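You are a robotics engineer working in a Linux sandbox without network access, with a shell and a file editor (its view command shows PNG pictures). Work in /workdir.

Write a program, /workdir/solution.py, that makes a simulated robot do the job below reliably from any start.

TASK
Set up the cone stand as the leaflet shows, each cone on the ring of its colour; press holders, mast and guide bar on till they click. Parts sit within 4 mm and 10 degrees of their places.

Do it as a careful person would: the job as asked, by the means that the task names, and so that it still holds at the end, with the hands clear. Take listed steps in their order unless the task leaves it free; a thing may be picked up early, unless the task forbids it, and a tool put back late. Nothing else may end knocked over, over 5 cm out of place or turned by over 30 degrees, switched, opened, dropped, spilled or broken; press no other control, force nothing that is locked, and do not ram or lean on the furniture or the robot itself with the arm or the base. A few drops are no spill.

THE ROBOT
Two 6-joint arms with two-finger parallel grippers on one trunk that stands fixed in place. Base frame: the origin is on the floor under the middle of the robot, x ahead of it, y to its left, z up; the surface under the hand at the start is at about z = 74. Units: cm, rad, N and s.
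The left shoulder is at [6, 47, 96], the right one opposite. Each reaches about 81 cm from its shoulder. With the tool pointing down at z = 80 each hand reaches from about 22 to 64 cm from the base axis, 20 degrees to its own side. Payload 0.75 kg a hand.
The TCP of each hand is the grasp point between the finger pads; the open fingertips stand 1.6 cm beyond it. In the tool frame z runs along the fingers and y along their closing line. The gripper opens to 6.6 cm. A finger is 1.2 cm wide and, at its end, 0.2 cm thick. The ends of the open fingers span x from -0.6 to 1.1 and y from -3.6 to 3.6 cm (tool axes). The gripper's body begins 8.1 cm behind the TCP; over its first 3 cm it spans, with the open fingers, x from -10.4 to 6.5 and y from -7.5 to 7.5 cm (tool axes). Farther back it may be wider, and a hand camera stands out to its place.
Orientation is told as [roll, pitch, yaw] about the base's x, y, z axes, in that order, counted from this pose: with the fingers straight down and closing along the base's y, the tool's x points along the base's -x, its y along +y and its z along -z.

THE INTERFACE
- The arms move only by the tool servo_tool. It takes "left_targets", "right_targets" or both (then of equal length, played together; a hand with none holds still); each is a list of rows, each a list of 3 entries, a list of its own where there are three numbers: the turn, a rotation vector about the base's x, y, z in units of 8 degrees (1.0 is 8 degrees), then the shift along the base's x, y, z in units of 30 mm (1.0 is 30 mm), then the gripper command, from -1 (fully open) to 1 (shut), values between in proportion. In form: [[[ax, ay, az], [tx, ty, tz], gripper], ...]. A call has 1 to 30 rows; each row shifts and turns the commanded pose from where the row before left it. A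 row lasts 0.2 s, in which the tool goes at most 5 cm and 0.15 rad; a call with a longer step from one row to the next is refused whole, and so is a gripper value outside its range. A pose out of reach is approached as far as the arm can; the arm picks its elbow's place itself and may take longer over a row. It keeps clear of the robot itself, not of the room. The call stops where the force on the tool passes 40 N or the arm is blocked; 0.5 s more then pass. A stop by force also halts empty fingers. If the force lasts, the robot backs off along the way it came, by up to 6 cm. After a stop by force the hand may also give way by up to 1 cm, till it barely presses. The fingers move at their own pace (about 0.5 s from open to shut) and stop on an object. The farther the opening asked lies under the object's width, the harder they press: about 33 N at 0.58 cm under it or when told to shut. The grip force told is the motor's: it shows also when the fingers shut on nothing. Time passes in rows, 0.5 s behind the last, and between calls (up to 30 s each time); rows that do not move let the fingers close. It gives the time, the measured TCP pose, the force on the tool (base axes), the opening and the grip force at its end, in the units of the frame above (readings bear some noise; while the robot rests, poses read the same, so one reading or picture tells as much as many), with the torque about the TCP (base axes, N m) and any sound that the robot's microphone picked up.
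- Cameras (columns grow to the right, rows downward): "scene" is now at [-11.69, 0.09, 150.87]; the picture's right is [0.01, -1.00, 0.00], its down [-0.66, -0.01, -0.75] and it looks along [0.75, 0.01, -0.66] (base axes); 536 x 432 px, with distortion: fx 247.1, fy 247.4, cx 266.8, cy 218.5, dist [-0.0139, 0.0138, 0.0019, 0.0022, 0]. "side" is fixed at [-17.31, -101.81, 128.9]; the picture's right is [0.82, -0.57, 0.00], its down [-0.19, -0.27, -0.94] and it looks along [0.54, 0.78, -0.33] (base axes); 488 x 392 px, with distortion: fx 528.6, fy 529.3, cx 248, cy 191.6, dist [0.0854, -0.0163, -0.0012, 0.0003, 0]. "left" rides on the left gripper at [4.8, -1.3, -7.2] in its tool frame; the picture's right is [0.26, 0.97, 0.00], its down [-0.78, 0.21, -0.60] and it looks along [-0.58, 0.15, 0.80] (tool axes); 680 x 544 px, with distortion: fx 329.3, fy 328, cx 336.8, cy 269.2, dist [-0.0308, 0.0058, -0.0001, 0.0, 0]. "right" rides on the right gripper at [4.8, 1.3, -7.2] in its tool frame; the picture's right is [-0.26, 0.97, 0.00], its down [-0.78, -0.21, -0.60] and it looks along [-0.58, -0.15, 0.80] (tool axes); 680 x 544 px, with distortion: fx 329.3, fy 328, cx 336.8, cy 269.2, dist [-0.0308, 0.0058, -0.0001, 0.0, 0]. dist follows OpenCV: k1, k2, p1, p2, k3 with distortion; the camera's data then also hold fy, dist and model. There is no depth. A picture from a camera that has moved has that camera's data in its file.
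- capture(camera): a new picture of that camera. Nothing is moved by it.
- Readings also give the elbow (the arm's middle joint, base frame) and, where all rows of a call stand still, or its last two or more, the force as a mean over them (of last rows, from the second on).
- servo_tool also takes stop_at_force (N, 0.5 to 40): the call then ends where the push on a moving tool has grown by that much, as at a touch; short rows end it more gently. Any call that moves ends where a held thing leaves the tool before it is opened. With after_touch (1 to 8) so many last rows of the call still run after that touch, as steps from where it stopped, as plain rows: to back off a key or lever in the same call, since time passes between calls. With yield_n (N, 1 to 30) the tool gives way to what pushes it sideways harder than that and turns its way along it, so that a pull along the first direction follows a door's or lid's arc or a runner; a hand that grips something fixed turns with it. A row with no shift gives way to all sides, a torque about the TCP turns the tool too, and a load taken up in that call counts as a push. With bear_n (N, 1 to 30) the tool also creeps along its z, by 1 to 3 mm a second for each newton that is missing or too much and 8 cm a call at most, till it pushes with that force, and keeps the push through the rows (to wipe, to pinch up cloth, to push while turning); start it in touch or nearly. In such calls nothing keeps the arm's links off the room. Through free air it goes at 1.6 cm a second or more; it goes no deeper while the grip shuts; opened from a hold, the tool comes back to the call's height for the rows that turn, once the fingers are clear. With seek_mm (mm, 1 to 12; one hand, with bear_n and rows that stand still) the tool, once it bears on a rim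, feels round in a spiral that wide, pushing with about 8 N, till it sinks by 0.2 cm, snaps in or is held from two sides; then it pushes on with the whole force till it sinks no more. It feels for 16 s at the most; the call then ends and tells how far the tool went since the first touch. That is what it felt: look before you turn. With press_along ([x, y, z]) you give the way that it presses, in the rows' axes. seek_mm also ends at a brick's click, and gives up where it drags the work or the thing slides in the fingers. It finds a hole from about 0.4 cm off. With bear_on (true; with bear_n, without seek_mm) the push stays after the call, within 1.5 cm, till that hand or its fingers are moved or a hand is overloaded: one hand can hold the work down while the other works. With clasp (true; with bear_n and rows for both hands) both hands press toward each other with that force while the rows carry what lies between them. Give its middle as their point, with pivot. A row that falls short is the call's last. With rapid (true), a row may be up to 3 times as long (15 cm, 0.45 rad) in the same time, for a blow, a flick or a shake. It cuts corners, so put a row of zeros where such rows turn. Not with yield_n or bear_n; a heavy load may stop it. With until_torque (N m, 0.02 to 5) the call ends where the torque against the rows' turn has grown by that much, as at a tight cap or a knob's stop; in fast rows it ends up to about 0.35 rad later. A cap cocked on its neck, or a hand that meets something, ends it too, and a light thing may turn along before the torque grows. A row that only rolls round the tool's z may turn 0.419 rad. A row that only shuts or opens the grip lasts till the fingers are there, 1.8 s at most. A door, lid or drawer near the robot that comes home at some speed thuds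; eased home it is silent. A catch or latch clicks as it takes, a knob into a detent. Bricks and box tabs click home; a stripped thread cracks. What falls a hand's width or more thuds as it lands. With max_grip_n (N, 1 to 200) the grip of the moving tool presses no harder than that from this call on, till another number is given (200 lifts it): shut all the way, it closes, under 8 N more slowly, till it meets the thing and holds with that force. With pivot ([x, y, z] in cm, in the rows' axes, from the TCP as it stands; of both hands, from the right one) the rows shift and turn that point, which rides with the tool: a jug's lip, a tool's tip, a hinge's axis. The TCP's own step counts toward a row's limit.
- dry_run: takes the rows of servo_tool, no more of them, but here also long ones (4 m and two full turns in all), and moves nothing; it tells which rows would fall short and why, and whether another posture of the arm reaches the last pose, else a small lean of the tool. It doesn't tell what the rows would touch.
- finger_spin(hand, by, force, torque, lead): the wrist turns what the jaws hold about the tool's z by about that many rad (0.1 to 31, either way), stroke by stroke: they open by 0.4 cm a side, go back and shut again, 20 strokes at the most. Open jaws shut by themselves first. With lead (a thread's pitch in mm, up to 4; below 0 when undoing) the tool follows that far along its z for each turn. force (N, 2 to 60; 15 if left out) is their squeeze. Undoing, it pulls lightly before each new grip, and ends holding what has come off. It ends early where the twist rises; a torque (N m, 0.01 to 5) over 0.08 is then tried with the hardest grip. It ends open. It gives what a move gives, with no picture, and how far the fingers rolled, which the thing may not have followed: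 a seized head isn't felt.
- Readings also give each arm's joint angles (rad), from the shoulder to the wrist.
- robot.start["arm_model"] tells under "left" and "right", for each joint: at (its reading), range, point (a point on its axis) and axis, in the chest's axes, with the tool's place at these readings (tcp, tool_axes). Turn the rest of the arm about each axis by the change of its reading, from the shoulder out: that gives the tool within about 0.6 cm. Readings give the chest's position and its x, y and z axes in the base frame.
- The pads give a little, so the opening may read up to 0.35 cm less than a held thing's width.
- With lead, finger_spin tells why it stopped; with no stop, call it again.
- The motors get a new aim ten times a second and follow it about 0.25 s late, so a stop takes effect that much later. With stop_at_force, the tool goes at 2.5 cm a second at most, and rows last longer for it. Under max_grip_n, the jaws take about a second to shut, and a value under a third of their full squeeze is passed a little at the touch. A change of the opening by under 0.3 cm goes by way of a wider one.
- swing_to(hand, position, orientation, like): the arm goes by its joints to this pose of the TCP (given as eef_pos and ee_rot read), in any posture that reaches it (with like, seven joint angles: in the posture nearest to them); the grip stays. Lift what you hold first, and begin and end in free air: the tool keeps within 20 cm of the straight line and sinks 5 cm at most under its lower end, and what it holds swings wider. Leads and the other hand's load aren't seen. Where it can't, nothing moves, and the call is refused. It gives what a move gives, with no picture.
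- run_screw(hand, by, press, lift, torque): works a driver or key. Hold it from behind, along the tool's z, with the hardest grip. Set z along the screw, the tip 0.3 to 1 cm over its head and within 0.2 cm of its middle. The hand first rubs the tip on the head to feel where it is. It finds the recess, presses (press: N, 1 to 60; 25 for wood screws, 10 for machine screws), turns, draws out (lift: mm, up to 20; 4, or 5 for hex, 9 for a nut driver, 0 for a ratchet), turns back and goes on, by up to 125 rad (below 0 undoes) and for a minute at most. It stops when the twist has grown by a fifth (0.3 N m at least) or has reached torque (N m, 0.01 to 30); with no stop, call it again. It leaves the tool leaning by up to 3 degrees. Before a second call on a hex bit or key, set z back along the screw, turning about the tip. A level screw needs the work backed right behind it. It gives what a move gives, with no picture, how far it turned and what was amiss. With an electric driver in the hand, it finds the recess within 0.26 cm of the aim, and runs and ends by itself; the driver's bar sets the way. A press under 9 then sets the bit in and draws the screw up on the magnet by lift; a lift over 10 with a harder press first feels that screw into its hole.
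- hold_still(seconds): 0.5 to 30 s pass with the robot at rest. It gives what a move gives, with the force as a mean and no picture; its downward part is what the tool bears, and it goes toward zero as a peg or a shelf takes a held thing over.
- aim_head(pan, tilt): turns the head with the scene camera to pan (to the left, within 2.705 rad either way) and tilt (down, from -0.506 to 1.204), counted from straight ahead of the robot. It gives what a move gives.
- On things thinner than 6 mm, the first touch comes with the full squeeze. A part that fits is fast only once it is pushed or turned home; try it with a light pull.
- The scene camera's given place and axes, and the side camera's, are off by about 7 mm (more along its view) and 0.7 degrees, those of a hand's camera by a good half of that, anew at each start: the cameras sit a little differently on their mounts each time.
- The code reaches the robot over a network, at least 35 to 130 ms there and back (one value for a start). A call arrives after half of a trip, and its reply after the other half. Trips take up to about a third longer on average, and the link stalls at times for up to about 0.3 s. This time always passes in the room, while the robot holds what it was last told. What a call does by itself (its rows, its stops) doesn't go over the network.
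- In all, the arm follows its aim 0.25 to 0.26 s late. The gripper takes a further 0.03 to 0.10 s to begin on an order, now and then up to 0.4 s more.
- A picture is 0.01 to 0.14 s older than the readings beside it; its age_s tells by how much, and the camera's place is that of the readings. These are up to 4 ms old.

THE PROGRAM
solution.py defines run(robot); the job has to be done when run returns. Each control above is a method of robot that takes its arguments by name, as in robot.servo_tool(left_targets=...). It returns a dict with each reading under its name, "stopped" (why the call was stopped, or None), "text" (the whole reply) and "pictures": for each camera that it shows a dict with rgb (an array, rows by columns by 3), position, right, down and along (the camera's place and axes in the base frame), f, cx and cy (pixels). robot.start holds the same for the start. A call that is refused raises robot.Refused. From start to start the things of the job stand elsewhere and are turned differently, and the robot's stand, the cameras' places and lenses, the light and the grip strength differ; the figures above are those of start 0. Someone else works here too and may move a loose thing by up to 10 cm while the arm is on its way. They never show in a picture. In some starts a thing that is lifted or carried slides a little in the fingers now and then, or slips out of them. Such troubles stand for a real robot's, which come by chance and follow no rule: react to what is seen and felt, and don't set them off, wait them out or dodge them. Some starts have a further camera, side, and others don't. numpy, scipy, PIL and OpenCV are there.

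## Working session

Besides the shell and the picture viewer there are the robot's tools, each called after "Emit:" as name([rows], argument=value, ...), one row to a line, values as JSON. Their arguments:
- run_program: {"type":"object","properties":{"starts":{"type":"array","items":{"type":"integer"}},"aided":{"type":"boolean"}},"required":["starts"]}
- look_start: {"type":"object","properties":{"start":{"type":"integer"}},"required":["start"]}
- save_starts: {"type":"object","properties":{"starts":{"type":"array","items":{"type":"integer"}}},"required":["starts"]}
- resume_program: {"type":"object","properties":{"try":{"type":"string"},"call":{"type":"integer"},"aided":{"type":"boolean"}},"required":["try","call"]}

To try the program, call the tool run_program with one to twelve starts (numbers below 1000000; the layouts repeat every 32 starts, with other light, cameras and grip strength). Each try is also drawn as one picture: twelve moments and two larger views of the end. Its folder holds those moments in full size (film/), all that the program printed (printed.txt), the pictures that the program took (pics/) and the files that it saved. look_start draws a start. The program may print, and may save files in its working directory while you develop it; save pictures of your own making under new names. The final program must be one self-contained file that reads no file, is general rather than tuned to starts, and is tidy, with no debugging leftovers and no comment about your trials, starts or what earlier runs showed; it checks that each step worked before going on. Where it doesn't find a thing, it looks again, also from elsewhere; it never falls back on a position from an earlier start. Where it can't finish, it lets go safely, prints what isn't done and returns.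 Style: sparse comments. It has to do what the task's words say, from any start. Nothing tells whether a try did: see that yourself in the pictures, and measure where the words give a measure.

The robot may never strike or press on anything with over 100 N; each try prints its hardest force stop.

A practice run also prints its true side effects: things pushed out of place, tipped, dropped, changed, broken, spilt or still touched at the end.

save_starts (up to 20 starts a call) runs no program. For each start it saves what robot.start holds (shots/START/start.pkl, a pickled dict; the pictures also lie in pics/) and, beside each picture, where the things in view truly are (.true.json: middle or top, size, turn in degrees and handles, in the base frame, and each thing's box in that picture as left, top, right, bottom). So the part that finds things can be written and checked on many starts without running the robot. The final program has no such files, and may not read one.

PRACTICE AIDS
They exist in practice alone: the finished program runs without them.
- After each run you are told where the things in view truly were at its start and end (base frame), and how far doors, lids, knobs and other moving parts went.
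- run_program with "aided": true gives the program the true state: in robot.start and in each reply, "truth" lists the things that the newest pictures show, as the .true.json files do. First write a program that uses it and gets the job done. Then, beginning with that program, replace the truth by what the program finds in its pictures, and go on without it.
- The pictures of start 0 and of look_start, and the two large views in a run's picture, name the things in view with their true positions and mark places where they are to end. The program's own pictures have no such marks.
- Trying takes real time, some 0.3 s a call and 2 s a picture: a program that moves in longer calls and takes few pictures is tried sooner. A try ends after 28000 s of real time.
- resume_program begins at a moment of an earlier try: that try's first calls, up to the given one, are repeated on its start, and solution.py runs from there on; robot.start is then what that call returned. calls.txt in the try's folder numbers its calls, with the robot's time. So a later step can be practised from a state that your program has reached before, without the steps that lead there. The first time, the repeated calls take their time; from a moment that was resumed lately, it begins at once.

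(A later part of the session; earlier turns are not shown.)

```bash
cd /workdir && cat src/h_job.py
```

```text
# ---------------------------------------------------------------- seeing and moving

class Rig:
    """Both arms with their cameras, and what they know of the room."""

    def __init__(self, robot):
        self.robot, self.errors = robot, Errors()
        self.left, self.right = self.arms = [Arm(robot, name, self.errors) for name in ("left", "right")]
        self.left.other, self.right.other, self.right.heard = self.right, self.left, self.left.heard
        self.holders = [Part("a holder", HOLDER_KIND, HOLDER, "dark") for _ in COLOURS]
        self.cones = [Part(f"the {colour} cone", CONE_KIND, cone_model(colour), colour) for colour in COLOURS]
        self.mast, self.bar = Part("the mast", MAST_KIND, MAST, "steel"), Part("the guide bar", BAR_KIND, BAR, "dark")
        self.parts = self.holders + self.cones + [self.mast, self.bar]
        self.room = Room(self.errors, self.parts)
        self.head_error, self.head_gain = pose(), 1.0
        self.base_touched = self.base_lost = False

    def lose(self, part):
        for arm in self.arms:
            if arm.load is part:
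                arm.load = None
        part.forget()
        self.room.unsure = True

    def hiders(self, arm, parts):
        return [(p.pieces, p.T) for p in parts if p.known] + [(a.cover(), a.tool()) for a in self.arms if a is not arm]

    def around(self, part, arm=None):
        """The models that may hide some of a part from that arm's camera."""
        return self.hiders(arm, [p for p in self.parts if p is not part]) + [(BASE + BASE_BODY, self.errors.frame())]

    def stand(self):
        """The base and what is fitted to it, as one model."""
        return BASE + [piece.moved(p.local, 0.15) for p in self.holders + self.cones if p.fitted
                       for piece in p.pieces if piece.look != "grey"]

    def unseen(self, view, arm, look):
        """Masks what is no table, or shows something known that might be taken for a part of that look."""
        mask = view.blank()
        alike = [p for p in BASE if p.look in (look, "any", "darker")] + BASE_BODY * (look in ("steel", "odd"))
        things = [(alike, self.errors.frame()), (LEAFLET_BODY, self.room.leaflet), (PLATFORM, self.head_error)]
        for pieces, T in things + [(p.pieces, p.T) for p in self.parts if p.known]:
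            view.paint(mask, pieces, T)
        for a in self.arms:
            for centre, radius in list(zip(*self.room.standing(a)))[-7 if a is arm else 0:]:
                if view.depth(centre) > radius:
                    at, size = view.project(centre).clip(-9e3, 9e3), (radius + 1) * view.K[0, 0] / view.depth(centre)
                    cv2.circle(mask, at.astype(int).tolist(), int(size), 1, -1)
        pixels = np.stack(np.meshgrid(np.arange(0, view.width, 4), np.arange(0, view.height, 4)), -1)
        x, y, _ = apply(inv(self.room.board), view.at_height(pixels, TABLE_Z)).T
        beside = ((x < -19.3) | (x > 60) | (np.abs(y) > 67)).astype(np.uint8).reshape(pixels.shape[:2])
        beside = cv2.resize(beside, None, fx=4, fy=4)[:view.height, :view.width]
        return grown(mask, 0.3 * view.K[0, 0] / (view.eye[2] - BOARD_Z) + 1.5) | view.blocked | beside

    def shift_room(self, D):
        """Keeps the room in step with a better idea of where the untouched base stands."""
        self.room.board, self.room.leaflet, self.head_error = D @ self.room.board, D @ self.room.leaflet, D @ self.head_error
        for part in self.parts:
            if part.loose:
                part.put(D @ part.T)

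    def sight_base(self, arm, view):
        """Learns from the base in a hand's picture. None if too little of it should show."""
        B, model = self.errors.frame(), self.stand()
        others = self.hiders(arm, [p for p in self.parts if not (p.fitted and p.kind.round)])
        X = outline(view, model, B, others)[0]
        if len(X) < 60:
            return None
        cov = moved_cov(self.errors.base_cov(arm), B[:3, :3] @ X.mean(0))
        reach = np.clip(3 * np.sqrt(np.trace(cov[:3, :3])) * view.K[0, 0] / view.depth(apply(B, X.mean(0))), 6, 75)
        for reach in (reach, 50) if reach < 30 else (reach,):
            start = best_shift(view, model, B, others, reach) if reach > 8 else B
            steps = (20, 14, 9, 5, 3, 2, 2) if reach > 20 else (7, 4, 2, 2)
            fit = fit_model(view, model, start, spread(2, 4), others, steps, B)
            if fit.support > 0.55 and fit.count > 45:
                doubt = 2 * np.linalg.inv(fit.info) + moved_cov(np.linalg.inv(spread(0.025, 0.12)), -B[:3, :3] @ X.mean(0))
                learnt = self.errors.learn(arm, fit.T, doubt)
                if not learnt and fit.support > 0.7 and fit.count > 100:
                    self.base_touched = True
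                    self.errors.doubt_base(1.5, 5)
                    self.errors.moved_far(arm)
                    learnt = self.errors.learn(arm, fit.T, doubt)
                if not self.base_touched:
                    self.shift_room(self.errors.frame() @ inv(B))
                view.T = arm.tool() @ arm.mount
                return learnt
        self.base_lost = self.base_lost or (len(X) > 250 and fit.support < 0.35)
        return False

    def in_socket(self, T):
        return np.linalg.norm(apply(inv(self.errors.frame()), T[:3, 3])) < SOCKET_HEIGHT + 0.4

    def measure(self, part, view, arm, doubts, needed=0.45):
        """Fits a part, allowing for ever more doubt (cm, degrees). None if too little of it should show."""
        T, others = part.T, self.around(part, arm)
        pieces = UPRIGHT_MAST if part is self.mast and abs(T[2, 2]) > 0.9 else part.pieces
        X = outline(view, pieces, T, others)[0]
        if len(X) < 25:
            return None
        lever, best = X.mean(0), Fit(T, None)

        def refit(start, shift, twist):
            axes, cov = np.kron(np.eye(2), start[:3, :3]), part.cov + moved_cov(np.linalg.inv(spread(shift, twist)), -lever)
            reach = 2 * np.sqrt(np.trace(moved_cov(cov, lever)[:3, :3])) * view.K[0, 0] / view.depth(apply(T, lever))
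            fit = search_model(view, pieces, start, np.linalg.inv(axes @ cov @ axes.T), others, np.clip(reach, 4, 60))
            plain = fit.count > 100 and fit.support > 0.8
            return fit if plain or (fit.count >= 18 and filled(view, pieces, fit.T, others) > 0.4) else Fit(start, None)

        def better(fit, least):
            return fit if fit.support > max(best.support + 0.08, least) else best

        for shift, twist in doubts:
            if best.support < 0.7:
                best = better(refit(T, shift, twist), 0)
        if part is self.bar or (part is self.mast and part.bearer not in (arm, self.errors)):
            axis = EZ if part is self.mast else EY
            worth, marks = lengthwise(view, pieces, best.T, others, axis)
            starts = [] if marks > 0.85 and best.support > 0.7 else likely_slides(view, pieces, T, others, axis)
            if part is self.mast and foot_shown(view, best.T, others) < 0:
                starts = likely_slides(view, pieces, best.T @ END_FOR_END, others, axis) + starts
            for start in starts:
                fit = refit(start, 0.3, 3)
                more, marks = lengthwise(view, pieces, fit.T, others, axis)
                if more > worth + 12 and marks > 0.6 and fit.support > 0.65:
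                    best, worth = fit, more
        if best.support < 0.6 and part.bearer in self.arms:
            pinch = part.bearer.tool() @ pose(PINCH)
            for swing in (8, -8, 17, -17, 27, -27, 38, -38):
                if best.support < 0.8:
                    best = better(refit(pinch @ pose(R=about(1, swing * DEG)) @ inv(pinch) @ T, 0.6, 6), 0.65)
        moved = part.loose and not part.kind.round and np.linalg.norm(apply(best.T, lever) - apply(T, lever)) > 1.5
        if best.support < needed or moved:
            if part.loose and len(X) > 40 and filled(view, pieces, T, others) < 0.2:
                self.lose(part)
            return False
        if part is self.bar and hub_shown(view, best.T, others) < 0.8:
            fit = refit(best.T @ UPSIDE_DOWN, 0.3, 8)
            if hub_shown(view, fit.T, others) > hub_shown(view, best.T, others) + 0.2 and fit.support > best.support - 0.05:
                best = fit
        twist = foot_turn(view, best.T, others) if part is self.mast and not self.in_socket(best.T) else 0
        if abs(twist) > 3 * DEG:
            fit = refit(best.T @ pose(R=about(2, twist)), 0.3, 1.5)
            best = fit if fit.support > best.support - 0.1 else best
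        axes = np.kron(np.eye(2), best.T[:3, :3])
        part.put(best.T, part.bearer)
        part.cov, part.viewer = axes.T @ np.linalg.inv(best.info) @ axes, arm
        return True

    def look(self, arm, *wanted):
        """Takes a hand's picture and learns from it; its found tells which parts were about where expected."""
        view = arm.capture()
        view.base, view.found = self.sight_base(arm, view), {}
        for part in self.parts:
            if part.known and part.bearer is arm:
                view.found[part] = self.measure(part, view, arm, [(0.05, 0.7), (0.3, 4), (0.8, 12)])
            elif part.known and part.bearer is arm.other and part.viewer is arm:
                view.found[part] = self.measure(part, view, arm, [(0.08, 0.3), (0.3, 2), (0.9, 10)])
            elif part.known and (part in wanted or part.bearer is arm.other):
                view.found[part] = self.measure(part, view, arm, [(0.3, 2), (0.9, 10)])
            elif part.loose and view.depth(part.middle) < 35:
                view.found[part] = self.measure(part, view, arm, [(0.25 if view.base else 0.5, 1.5)])
        return view

    def check(self, arm, went):
        if arm.load and arm.gap < 0.25:
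            part = arm.load
            self.lose(part)
            raise Trouble(f"{part.name} slipped out of the hand")
        if not went:
            raise Trouble(f"the {arm.name} arm was stopped: {arm.stopped or 'out of reach'}")

    def travel(self, arm, goal, tries=2):
        if arm.ease(goal) < -0.3:
            raise Trouble(f"the {arm.name} arm can't reach")
        for margin in (2.0, 1.3, 0.7):
            chain = self.room.route(arm, goal, margin)
            if chain is not None:
                break
        else:
            raise Trouble(f"no free way for the {arm.name} arm")
        path = []
        for a, b in zip(chain, chain[1:]):
            count = int(np.abs((b - a) * [1.5, 1.5, 1.2, 0.8, 0.8, 0.6]).max() / (0.07 if arm.load else 0.1)) + 3
            ramp = np.cumsum(np.minimum(np.minimum(np.arange(count), np.arange(count)[::-1]) + 1, 3))
            path += list(a + (b - a) * (ramp / ramp[-1])[:, None])
        went = arm.follow(path)
        if np.abs(chain[-1] - chain[0]).max() > 0.12:
            self.errors.moved_far(arm)
            if arm.load:
                arm.load.viewer = None
        if not (went or arm.stopped) and tries:
            return self.travel(arm, goal, tries - 1)
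        self.check(arm, went)

    def slide(self, arm, *goals, pace=1.2, free=True):
        """Goes along straight lines through the poses."""
        path = np.concatenate([arm.line(b, pace, a) for a, b in zip((None,) + goals, goals)])
        if arm.ease(path).min() < min(arm.ease(arm.q), -0.25) - 0.05 or np.abs(np.diff(path, axis=0)).max(initial=0) > 0.5:
            raise Trouble(f"the {arm.name} arm can't reach")
        self.check(arm, arm.follow(path, free))
        if free and np.linalg.norm(between(arm.tool(), goals[-1])[:3]) > 1.8:
            raise Trouble(f"the {arm.name} hand was held up")

    def park(self, arm):
        if np.abs(arm.q - PARKED).max() > 0.1:
            arm.opening = 0 if arm.load else OPEN
            self.travel(arm, PARKED)

    def viewpoint(self, arm, points, distance, along, insist=1.0, later=None):
        arm.opening = 0 if arm.load else OPEN
        q = plan_view(self.room, arm, points, distance, np.array(along, float), insist, later)
        if q is None:
            raise Trouble(f"no place for the {arm.name} camera")
        return q

    def view(self, arm, points, distance, along, *wanted):
        self.travel(arm, self.viewpoint(arm, points, distance, along))
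        return self.look(arm, *wanted)

    def calibrate(self, arm):
        """Finds how the hand's camera truly sits, trying again before another background if need be."""
        pic = self.robot.start.get("pictures", {}).get(arm.name)
        for waist in (0.3, 0, 0.6, None):
            view = View(pic or self.robot.capture(camera=arm.name)["pictures"][arm.name])
            arm.mount, support = find_mount(view, arm.told, arm.gap)
            if support > 0.6 or waist is None:
                break
            pic = None
            self.travel(arm, PARKED + [waist, 0, 0, 0, 0, 0])

    def overview(self, tilt=0.88):
        """The head camera's picture, with the arms out of the way."""
        for arm in self.arms[::-1]:
            self.park(arm)
        self.robot.aim_head(pan=0, tilt=tilt)
        view = View(self.robot.capture(camera="scene")["pictures"]["scene"], self.head_gain)
        view.T = self.head_error @ view.read
        return view

    def find_base(self):
        """Finds the base anywhere, and at first the board and the leaflet too; then both hands look at it."""
        for tilt in (0.88, 0.7, 1.05):
            view = self.overview(tilt)
            B = guess_base(view)
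            if B is not None:
                break
        else:
            raise Trouble("the base wasn't found")
        B = fit_model(view, BASE, B, spread((1, 1, 0.05), (0.1, 0.1, 3)), (), (3, 2, 2)).T
        self.errors.place_base(B, 1.5, 1.5)
        if self.room.board is None:
            board = find_board(view, B)
            self.head_gain = colour_gain(view, board)
            self.room.leaflet, self.room.board = find_leaflet(view.regained(self.head_gain), board), board
        else:
            self.base_touched = True
        self.base_lost, seen = False, 0
        for arm in self.arms:
            self.park(arm.other)
            for middle, distance, along in ((-9, 30, (0.3, 0.2 * arm.side, -1)), (-7, 19, (0.5, arm.side, -0.75))):
                points = np.concatenate([ring(3, 0, arm.side * middle + y, 5) for y in both(0.15 * distance)])
                view = self.view(arm, apply(self.errors.frame(), points), distance, along)
                seen += bool(view.base)
                if distance > 25:
                    arm.gain = colour_gain(view, self.room.board)
                    self.identify(view.regained(arm.gain), arm)
        if seen < 2:
            self.base_lost = True
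            raise Trouble("the hands didn't see the base")

    def identify(self, view, arm):
        """Finds, in a hand's picture, the missing parts that it shows whole."""
        glimpsed = view.blank()
        for group in [[cone] for cone in self.cones] + [self.holders, [self.bar], [self.mast]]:
            missing = [part for part in group if not part.known]
            if not missing:
                continue
            part = missing[0]
            unseen = self.unseen(view, arm, part.look) | grown(glimpsed, 4)
            for fit in find_part(view, self.room, part, self.around(part, arm), unseen, len(missing)):
                P = apply(fit.T, part.kind.shell[:, :3])
                shown = view.open_at(view.project(P), 6)
                whole = shown.mean() > 0.95 if part.kind.round else shown.mean() > 0.75 and shown[[0, 19]].all()
                if missing and fit.support > 0.55 and fit.count > 22:
                    missing[0].suspect(fit.T)
                    if whole and view.depth(P).mean() < 55:
                        missing[0].put(fit.T)
                        missing.pop(0).blur(0.35, 4)
                view.paint(glimpsed, part.pieces, fit.T)
        self.room.unsure = self.room.unsure and not all(part.known for part in self.parts)

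    def search(self, needed):
        """Looks for missing parts where the head camera or a hint points, then all over. Gives the needed ones not found."""
        scene = self.overview()
        for attempt, (distance, lean) in enumerate(((28, 0.15), (22, -0.3), (33, 0.4))):
            self.room.unsure = True
            looked = np.zeros((1, 3))
            for _ in range(14):
                if all(part.known for part in (needed if attempt else self.parts)):
                    break
                clues = find_clues(scene, self.unseen(scene, None, "odd"))
                clues += [part.hint for part in self.parts if not part.known and part.hint is not None]
                if attempt == 2:
                    clues += [apply(self.room.board, ring(9, 1, y, 8) + x * EX) for y in (40, 14, -14, -40) for x in (-8, 14)]
                clues = [c for c in clues if np.linalg.norm(looked - c.mean(0), axis=1).min() > 3]
                if not clues:
                    break
                middle = self.errors.x[1]
                last = self.left if np.abs(self.left.q - PARKED).max() > 0.1 else self.right
                clue = next((c for c in clues if (c[:, 1].mean() - middle) * last.side < 8), clues[0])
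                arm = last if (clue[:, 1].mean() - middle) * last.side < 8 else last.other
                looked = np.r_[looked, [clue.mean(0)]]
                self.park(arm.other)
                points = np.r_[clue, 1.3 * clue - 0.3 * clue.mean(0), ring(4, n=8) + clue.mean(0)]
                arm.opening = OPEN
                q = plan_view(self.room, arm, points, distance, np.array([lean, 0.2 * arm.side, -1]))
                if q is not None:
                    self.travel(arm, q)
                    self.identify(self.look(arm), arm)
        self.room.unsure = False
        return [part for part in needed if not part.known]
```

```bash
cd /workdir && cat src/i_job.py
```

```text
# ---------------------------------------------------------------- the job

PATIENCE = 7
HOVER = 0.9


class Job(Rig):
    def __init__(self, robot):
        super().__init__(robot)
        for cone, y in zip(self.cones, PIN_Y.values()):
            cone.seat = pose([0, y, 0.28])
        self.mast.seat, self.bar.seat = pose([0, 0, 0.2]), pose([0, 0, 0.2 + MAST_LENGTH - TIP_LENGTH])
        self.stages = [self.holders, self.cones, [self.mast], [self.bar]]
        self.current, self.offered, self.offers = None, None, 0

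    def seat(self, part):
        return self.errors.frame() @ part.seat

    def offset(self, part):
        return part.T[:3, 3] - self.seat(part)[:3, 3]

    def askew(self, part):
        return part.kind.differ(part.T[:3, :3], self.seat(part)[:3, :3])

    def raised(self, part, height, aside=(0, 0)):
        """The tool's pose that has the part so far above its seat."""
        return shifted(self.seat(part), np.r_[aside, height]) @ inv(part.local)

    def clicked(self):
        """Whether the part last offered has snapped home and not popped off again."""
        sounds = re.findall("snap|click|pop", " ".join(self.left.heard))
        return bool(sounds) and sounds[-1] != "pop"

    def wishes(self, arm, part):
        return rate_seats(self.room, arm, part, self.seat(part)).max(1)

    def choose_holder(self):
        """Pairs the loose holders with the free pins, and gives the one that is easiest to fit."""
        holders = [h for h in self.holders if not h.fitted]
        seats = [pose(y * EY) for y in PIN_Y.values() if not any(h.fitted and h.seat[1, 3] == y for h in self.holders)]
        scores = np.full((len(holders), len(seats)), -10.0)
        for arm in self.arms:
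            here = np.array([rate_picks(self.room, arm, h).max(1) for h in holders])
            there = np.array([rate_seats(self.room, arm, holders[0], self.errors.frame() @ s).max(1) for s in seats])
            scores = np.maximum(scores, (here[:, None] + there).max(2))
        scores -= [[np.linalg.norm(h.middle - apply(self.errors.frame(), s[:3, 3])) / 100 for s in seats] for h in holders]
        i, j = max(zip(*linear_sum_assignment(scores, maximize=True)), key=lambda pair: scores[pair])
        holders[i].seat = seats[j]
        return holders[i]

    def choose_cone(self):
        """The cone that the others, once fitted, would hamper most."""
        cones = [c for c in self.cones if not c.fitted]

        def hampered(cone):
            others = [(c.kind.solids, self.seat(c)) for c in cones if c is not cone]
            here, scores = np.array([rate_picks(self.room, arm, cone).max(1) for arm in self.arms]), []
            for more in ([], others):
                there = np.array([rate_seats(self.room, arm, cone, self.seat(cone), more).max(1) for arm in self.arms])
                scores.append(max((here + there).max(), here.max() + there.max() - 2.5, -1))
            return 1.05 * scores[0] - scores[1] - 0.02 * abs(cone.seat[1, 3])

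        return max(cones, key=hampered)

    def choose_grip(self, part):
        """The arm and grip that get a part to its seat: at once, by way of the other hand, or with a stop between."""
        kind, options = part.kind, []
        there = {arm: self.wishes(arm, part) for arm in self.arms}
        here = {arm: rate_picks(self.room, arm, part) for arm in self.arms}
        for arm in self.arms:
            here[arm] += 0.2 * min(part.mishaps, 4) * self.room.random.normal(size=here[arm].shape)
            for scores in (here[arm] + there[arm][:, None], here[arm] - 10):
                options += [(scores[g, k], arm, g, k) for g, k in best_first(scores, 1)]
        for arm in self.arms if kind is not HOLDER_KIND else ():
            for g, in best_first(np.where(kind.firm, here[arm].max(1), -np.inf), 48):
                k = here[arm][g].argmax()
                if here[arm][g, k] + there[arm.other].max() - 2 > max(option[0] for option in options) + 0.2:
                    plan = plan_handover(self.room, arm, part, kind.turns[k] @ kind.grips[g], there[arm.other])
                    if plan:
                        options.append((here[arm][g, k] + there[arm.other][plan[2]] - 2, arm, g, k))
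        if not options:
            return None
        score, arm, g, k = max(options, key=lambda option: option[0])
        return score, arm, kind.turns[k] @ kind.grips[g]

    def take(self, arm, part, grip):
        """Grips a part, lying or held out, after a look from close by. False if it has to be planned anew."""
        kind, planned = part.kind, part.T @ grip
        giver = part.bearer if part.bearer in self.arms else None
        arm.opening = kind.wide
        self.travel(arm, arm.solve(backed(planned, BACK)))
        view = self.look(arm, part)
        if view.found.get(part) is False and part.mishaps < 3:
            if giver:
                raise Trouble(f"{part.name} wasn't seen in the other hand")
            part.mishaps += 1
            self.lose(part)
        if self.room.unsure:
            self.identify(view, arm)
        if not part.known:
            return False
        goal = part.T @ grip
        miss = np.linalg.norm(between(planned, goal).reshape(2, 3), axis=1)
        way = arm.solve(np.array([backed(goal, d) for d in (0, 2, 4.5)]))
        if self.room.clearance(arm, way, arm.gap, self.room.obstacles([part])).min() < -0.4 \
                or (miss > ([2.5, 20 * DEG] if giver else [1.2, 10 * DEG])).any():
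            return False
        self.slide(arm, backed(goal, 4.5), backed(goal, 1.2))
        self.slide(arm, goal, pace=0.6, free=kind.is_firm(grip))
        if arm.settle(goal, 0.3, 2) > 1.0:
            raise Trouble(f"the hand didn't get to {part.name}")
        arm.grip(0)
        if arm.gap < 0.25:
            arm.grip(kind.wide)
            if not giver:
                self.lose(part)
            raise Trouble(f"the hand missed {part.name}")
        part.put(part.T, arm)
        part.local[1, 3] -= apply(part.local, apply(grip, PINCH))[1]
        part.blur(0.25, 3)
        arm.load, self.offers = part, 0
        if giver:
            giver.load = None
            giver.grip(kind.wide)
            self.slide(giver, backed(giver.tool(), 5))
        else:
            on_seat = part.seat is not None and np.linalg.norm(self.offset(part)) < kind.entry + 1
            self.slide(arm, shifted(arm.tool(), (kind.entry + 2 if on_seat else 4.5) * EZ))
        self.check(arm, True)
        return True

    def pick(self, part):
        """Takes a part, or else a neighbour that is in the way of the fingers."""
        choice = self.choose_grip(part)
        if choice:
            _, arm, grip = choice
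            self.park(arm.other)
            return self.take(arm, part, grip)
        near = [p for p in self.parts if p.loose and p is not part and distances([(p.kind.solids, p.T)], part.middle, 20) < 9]
        if any(np.isfinite(rate_picks(self.room, arm, part, near)).any() for arm in self.arms):
            for other in sorted(near, key=lambda p: np.linalg.norm(p.middle - part.middle)):
                for arm in self.arms:
                    for g, k in best_first(rate_picks(self.room, arm, other), 1):
                        self.park(arm.other)
                        return self.take(arm, other, other.kind.turns[k] @ other.kind.grips[g])
        try:
            self.shove(part)
        finally:
            self.lose(part)
        raise Trouble(f"no grip on {part.name}")

    def shove(self, part):
        """Pushes a part toward a place where the fingers can get round it."""
        plan = plan_shove(self.room, self.arms, part)
        if plan is None:
            return
        arm, start, shift = plan
        planned = part.middle
        self.park(arm.other)
        arm.opening = 0
        self.travel(arm, arm.solve(shifted(start, 5 * EZ)))
        if self.look(arm, part).found.get(part):
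            start = shifted(start, (part.middle - planned) * [1, 1, 0])
            self.slide(arm, shifted(start, 1.5 * EZ))
            self.slide(arm, start, shifted(start, shift), pace=0.5, free=False)
            self.slide(arm, shifted(arm.tool(), 5 * EZ - unit(shift)), free=False)

    def release(self, arm, part, T, bearer=None):
        arm.send([arm.q] * 2)
        arm.grip(max(part.kind.narrow, min(arm.gap + 1.5, OPEN)))
        arm.load = None
        part.put(T, bearer)
        self.slide(arm, backed(arm.tool(), 4.5), pace=0.8)

    def set_down(self, arm, part):
        """Puts a part down in a free place, if possible one from which it can go straight to its seat."""
        there = {a: self.wishes(a, part) for a in self.arms} if part is self.current else {arm: np.zeros(1)}
        held, taker = part.local, max(there, key=lambda a: there[a].max() + (a is arm))
        for lean in (0, 0.25, 0.5, 0.9):
            rests = plan_rests(self.room, arm, part, taker, lean)
            if rests:
                break
        else:
            raise Trouble(f"no place to put {part.name} down")

        def worth(T):
            part.put(T)
            return max((rate_picks(self.room, a, part) + there[a][:, None]).max() for a in there)

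        T = max(rests, key=worth)
        part.mishaps += 1
        part.bearer, part.local = arm, held
        self.park(arm.other)
        self.travel(arm, arm.solve(shifted(T @ inv(held), 4 * EZ)))
        self.look(arm)
        self.slide(arm, shifted(T @ inv(part.local), 0.8 * EZ))
        self.slide(arm, shifted(T @ inv(part.local), -0.25 * EZ), pace=0.4, free=False)
        part.blur(0.3, 3)
        self.release(arm, part, T)

    def hand_over(self, giver, part):
        """Passes a part to the other hand so that it can be fitted from there. False if there is no such way."""
        kind, taker = part.kind, giver.other
        if kind is HOLDER_KIND or not kind.is_firm(inv(part.local)):
            return False
        self.park(taker)
        plan = plan_handover(self.room, giver, part, inv(part.local), self.wishes(taker, part))
        if plan is None and np.isfinite(self.wishes(giver, part)).any():
            plan = plan_handover(self.room, giver, part, inv(part.local), np.where(kind.firm, kind.likings, -np.inf))
        if plan is None:
            return False
        _, q, g, k = plan
        self.travel(giver, q)
        self.look(giver)
        if not self.take(taker, part, kind.turns[k] @ kind.grips[g]):
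            raise Trouble(f"{part.name} wasn't where the other hand expected it")
        return True

    def watch(self, arm, part, aslant):
        """Brings the free hand's camera before the place where the part meets its seat."""
        B, mouth = self.errors.frame(), self.seat(part)[:3, 3] + part.kind.entry * EZ
        points = mouth + np.concatenate([ring(0.7, z, n=4) for z in (-0.5, 1, 2.5)])
        if part is self.bar:
            along = (1, 1.2 * arm.side, -0.75) if aslant else (1, 0, -0.4)
        else:
            along = (1, 0.5 * arm.side, -1.3) if aslant else (1, 0, -0.4)
            rings = sorted(PIN_Y.values(), key=lambda y: abs(y - part.seat[1, 3]))[:2]
            points = np.r_[points, apply(B, np.concatenate([ring(3.4, 0, y, 6) for y in rings]))]
        lowered = arm.other.solve(self.raised(part, 0))
        self.travel(arm, self.viewpoint(arm, points, 17, along, 3, lowered))

    def aligned(self, arm, part):
        """Looks at the held part and its seat. False unless both were seen."""
        view = self.look(arm)
        if part is not self.bar:
            return bool(view.base and view.found.get(part))
        seen = self.measure(self.mast, view, arm, [(0.12, 0.1), (0.5, 0.1)], 0.68)
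        part.seat[:2, 3] = apply(self.mast.local, MAST_LENGTH * EZ)[:2]
        return bool(seen and view.found.get(part))

    def lower(self, arm, part, aside):
        """Lowers the part into the mouth of its seat by the shoulder alone, so that no other joint's play spoils the aim."""
        for left in range(6, -1, -1):
            miss, J = self.offset(part) - np.r_[aside, part.kind.entry], arm.jacobian(part.T[:3, 3])[:3, :3]
            rise = J[:, 1] / J[2, 1]
            if not left or np.linalg.norm(miss - miss[2] * rise) < (0.14 if part.kind.round else 0.09):
                break
            step = np.linalg.solve(J, HOVER * rise - miss)
            self.check(arm, arm.follow([arm.q + np.r_[step * (np.abs(step) > JITTER[:3] / 2), 0, 0, 0]]))
        goal = arm.q - (miss[2] + 0.8) / J[2, 1] * np.eye(6)[1]
        self.check(arm, arm.follow(stretch(arm.q, goal, 0.3 * DEG)[1:], free=False))
        for force in (4, 8):
            if not self.clicked() and self.offset(part)[2] > part.kind.entry - 0.55:
                self.check(arm, arm.push(arm.q, force, part.T[:3, 3]))

    def enter(self, arm, part):
        """Brings the part over its seat and into the mouth of it. Gives the arm whose camera watches."""
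        kind, eye = part.kind, arm
        if part is self.bar:
            self.settle_in(self.mast)
        self.travel(arm, arm.solve(self.raised(part, kind.entry + 2)))
        for attempt, aside in enumerate(((0, 0), (0, 0), (0, 0), (0.25, 0), (-0.25, 0), (0, 0.2), (0, -0.2))):
            seen = self.aligned(arm, part) and kind.round and part.mishaps + attempt < 2
            for aslant in (True, False):
                if not (seen and kind.round):
                    eye = arm.other
                    self.watch(eye, part, aslant)
                    seen = self.aligned(eye, part) or seen
            if self.base_lost:
                raise Trouble("the base isn't where it was")
            if not seen and part.mishaps < 2:
                raise Trouble(f"{part.name} wasn't seen over its seat")
            if self.askew(part) > 20 * DEG:
                raise Trouble(f"{part.name} has turned in the hand")
            self.base_touched = True
            self.slide(arm, self.raised(part, kind.entry + HOVER + 0.1, aside), pace=0.6)
            if not kind.round:
                self.aligned(eye, part)
            self.lower(arm, part, aside)
            self.errors.doubt_base(0.15, 0.4)
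            if self.clicked():
                return eye
            self.aligned(eye, part)
            miss = self.offset(part)
            if miss[2] < kind.entry - 0.4 and np.hypot(*miss[:2]) < 0.7 and self.askew(part) < 12 * DEG:
                return eye
            self.slide(arm, shifted(arm.tool(), (kind.entry + 1.6 - miss[2]) * EZ), pace=0.6, free=False)
        raise Trouble(f"{part.name} didn't find its seat")

    def straightened(self, arm, part, height):
        """The tool's pose that has an entered part so far above its seat, as nearly straight as the arm can reach."""
        aside = self.offset(part)[:2] * (not part.kind.round)
        way = between(part.T, shifted(self.seat(part), np.r_[aside, height]))
        tools = [nudge(part.T, np.r_[way[:3], share * way[3:]]) @ inv(part.local) for share in (1, 0.7, 0.4, 0)]
        return next((T for T in tools if arm.ease(arm.solve(T)) > -0.2), tools[-1])

    def resists(self, arm, part):
        """Whether a part that is all the way home stays there under a light pull."""
        height = self.offset(part)[2]
        if abs(height) > 0.17:
            return False
        self.check(arm, arm.push(arm.q, -5, part.T[:3, 3]))
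        return self.offset(part)[2] < height + 0.15

    def press(self, arm, part, eye):
        """Pushes straight down, harder each time, till the part is home. True if it is fast there."""
        kind = part.kind
        self.slide(arm, self.straightened(arm, part, min(0.3 * kind.clicks, self.offset(part)[2])), pace=0.45, free=False)
        for force in (4, 8, 13, 19, 26) if kind.clicks else (3, 7):
            if self.clicked() or (not kind.clicks and self.offset(part)[2] < 0.15):
                break
            if force > 10:
                arm.send([arm.q] * 2)
                if self.aligned(eye, part) and force > 15 and self.resists(arm, part):
                    return True
            if self.offset(part)[2] < -0.7 or self.askew(part) > 12 * DEG:
                break
            self.check(arm, arm.push(arm.solve(self.straightened(arm, part, 0)), force, part.T[:3, 3]) or not arm.stopped)
        return self.clicked()

    def insert(self, arm, part):
        kind = part.kind
        self.park(arm.other)
        self.offered = part
        arm.heard.clear()
        try:
            eye = self.enter(arm, part)
            fast = self.clicked() or self.press(arm, part, eye)
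        except Trouble:
            fast = kind.clicks and self.clicked()
            if not fast:
                raise
        self.errors.doubt_base(*((0.5, 1.2) if kind.clicks else (0.2, 0.5)))
        if kind.clicks and not fast:
            part.blur(0.5, 4)
            raise Trouble(f"{part.name} didn't click")
        part.fitted = kind.clicks
        arm.heard.clear()
        self.release(arm, part, self.seat(part), self.errors)
        self.settle_in(part)
        if not (kind.clicks or self.inspect(part, arm)):
            raise Trouble(f"{part.name} doesn't sit right")

    def settle_in(self, part):
        part.put(self.seat(part), self.errors)
        part.cov = None
        part.blur(0.1, 0.7)

    def inspect(self, part, arm=None):
        """Looks at a seat. A part found there counts as loose unless it sits right and, if it should, has clicked."""
        part.fitted, self.offered = False, None
        seat, fast = self.seat(part), self.clicked() or not part.kind.clicks
        self.left.heard.clear()
        for attempt in range(0 if arm else 1, 3):
            self.settle_in(part)
            if attempt:
                arm = self.right if (seat[1, 3] < 0) == (attempt == 1) else self.left
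                self.park(arm.other)
                view = self.view(arm, apply(seat, part.kind.shell[::2, :3]), 14 + part.kind.length / 2, (1, 0.3 * arm.side, -0.5), part)
            else:
                view = self.look(arm, part)
            miss = self.offset(part)
            if view.found[part] and fast and np.hypot(*miss[:2]) < 0.55 and miss[2] < 0.4 and angle(part.T[:3, 2], EZ) < 7 * DEG:
                self.settle_in(part)
                part.fitted = True
                return True
            if view.found[part] and attempt:
                part.put(part.T)
                return False
        self.lose(part)
        return False

    def deliver(self, arm, part):
        """Does the next thing with a held part."""
        self.look(arm)
        self.offers += 1
        if part is not self.current or self.offers > 3:
            return self.set_down(arm, part)
        turn = best_turn(self.room, arm, part, self.seat(part)) if part.kind.is_steady(inv(part.local)) else None
        if turn is not None:
            part.seat = part.seat @ turn
            self.insert(arm, part)
        elif not self.hand_over(arm, part):
            self.set_down(arm, part)

    def withdraw(self, arm):
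        """Gets a hand out of a tight place after a step has failed."""
        if arm.load and arm.gap < 0.25:
            self.lose(arm.load)
        part, T = arm.load, arm.tool()
        grip, shell = (inv(part.local), part.kind.shell) if part else (None, None)
        if self.room.clearance(arm, arm.q[None], arm.gap, self.room.bodies([part]), grip, shell)[0] > 1:
            return
        if not part and arm.gap < 3:
            arm.grip(3)
        for way in [backed(T, 6)] * (part is None) + [shifted(T, height * EZ) for height in (6, 4, 3, 2.3, 1.7)]:
            if arm.ease(arm.solve(way)) > -0.25:
                arm.follow(arm.line(way, 0.8), free=False)
                return

    def review(self):
        """Checks that the cones are still on; their place is all that holds them."""
        scene = self.overview()
        for cone in self.cones:
            if filled(scene, cone.pieces, cone.T, self.around(cone)) < 0.6:
                self.inspect(cone)
        for arm in self.arms:
            self.park(arm)
        return all(cone.fitted for cone in self.cones)

    def step(self):
        """Does the next thing that is due. True when all is done."""
        stage = next((stage for stage in self.stages if not all(p.fitted for p in stage)), None)
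        holding = [arm for arm in self.arms if arm.load]
        if self.room.board is None or self.base_lost:
            self.find_base()
        elif holding:
            self.deliver(holding[0], holding[0].load)
        elif self.offered and not self.offered.known:
            self.inspect(self.offered)
        elif stage is None:
            return self.review()
        elif self.room.unsure or not all(part.known for part in stage):
            missing = self.search(stage)
            if missing:
                self.offered = self.current
                raise Trouble(f"{missing[0].name} wasn't found")
        else:
            self.current = self.choose_holder() if stage is self.holders else self.choose_cone() if stage is self.cones else stage[0]
            self.pick(self.current)
        return False

    def work(self):
        for arm in self.arms:
            self.calibrate(arm)
        failures = 0
        for _ in range(110):
            count = sum(part.fitted for part in self.parts)
            try:
                if self.step():
                    return
                failures *= sum(part.fitted for part in self.parts) <= count
            except Exception as trouble:
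                print("Trouble:", trouble)
                failures += 1
                if self.current:
                    self.current.mishaps += 1
                for arm in self.arms:
                    self.withdraw(arm)
                if failures > PATIENCE:
                    return

    def finish(self):
        """Puts down what is still held and takes the hands away."""
        self.current = None
        for arm in self.arms:
            for _ in range(3):
                try:
                    if arm.load:
                        self.set_down(arm, arm.load)
                    self.park(arm)
                    break
                except Exception as trouble:
                    print("Trouble:", trouble)
                    self.withdraw(arm)


def run(robot):
    job = Job(robot)
    try:
        job.work()
    finally:
        job.finish()
    undone = [part.name for part in job.parts if not part.fitted]
    print("Not fitted: " + ", ".join(undone) if undone else "The cone stand is set up.")
```

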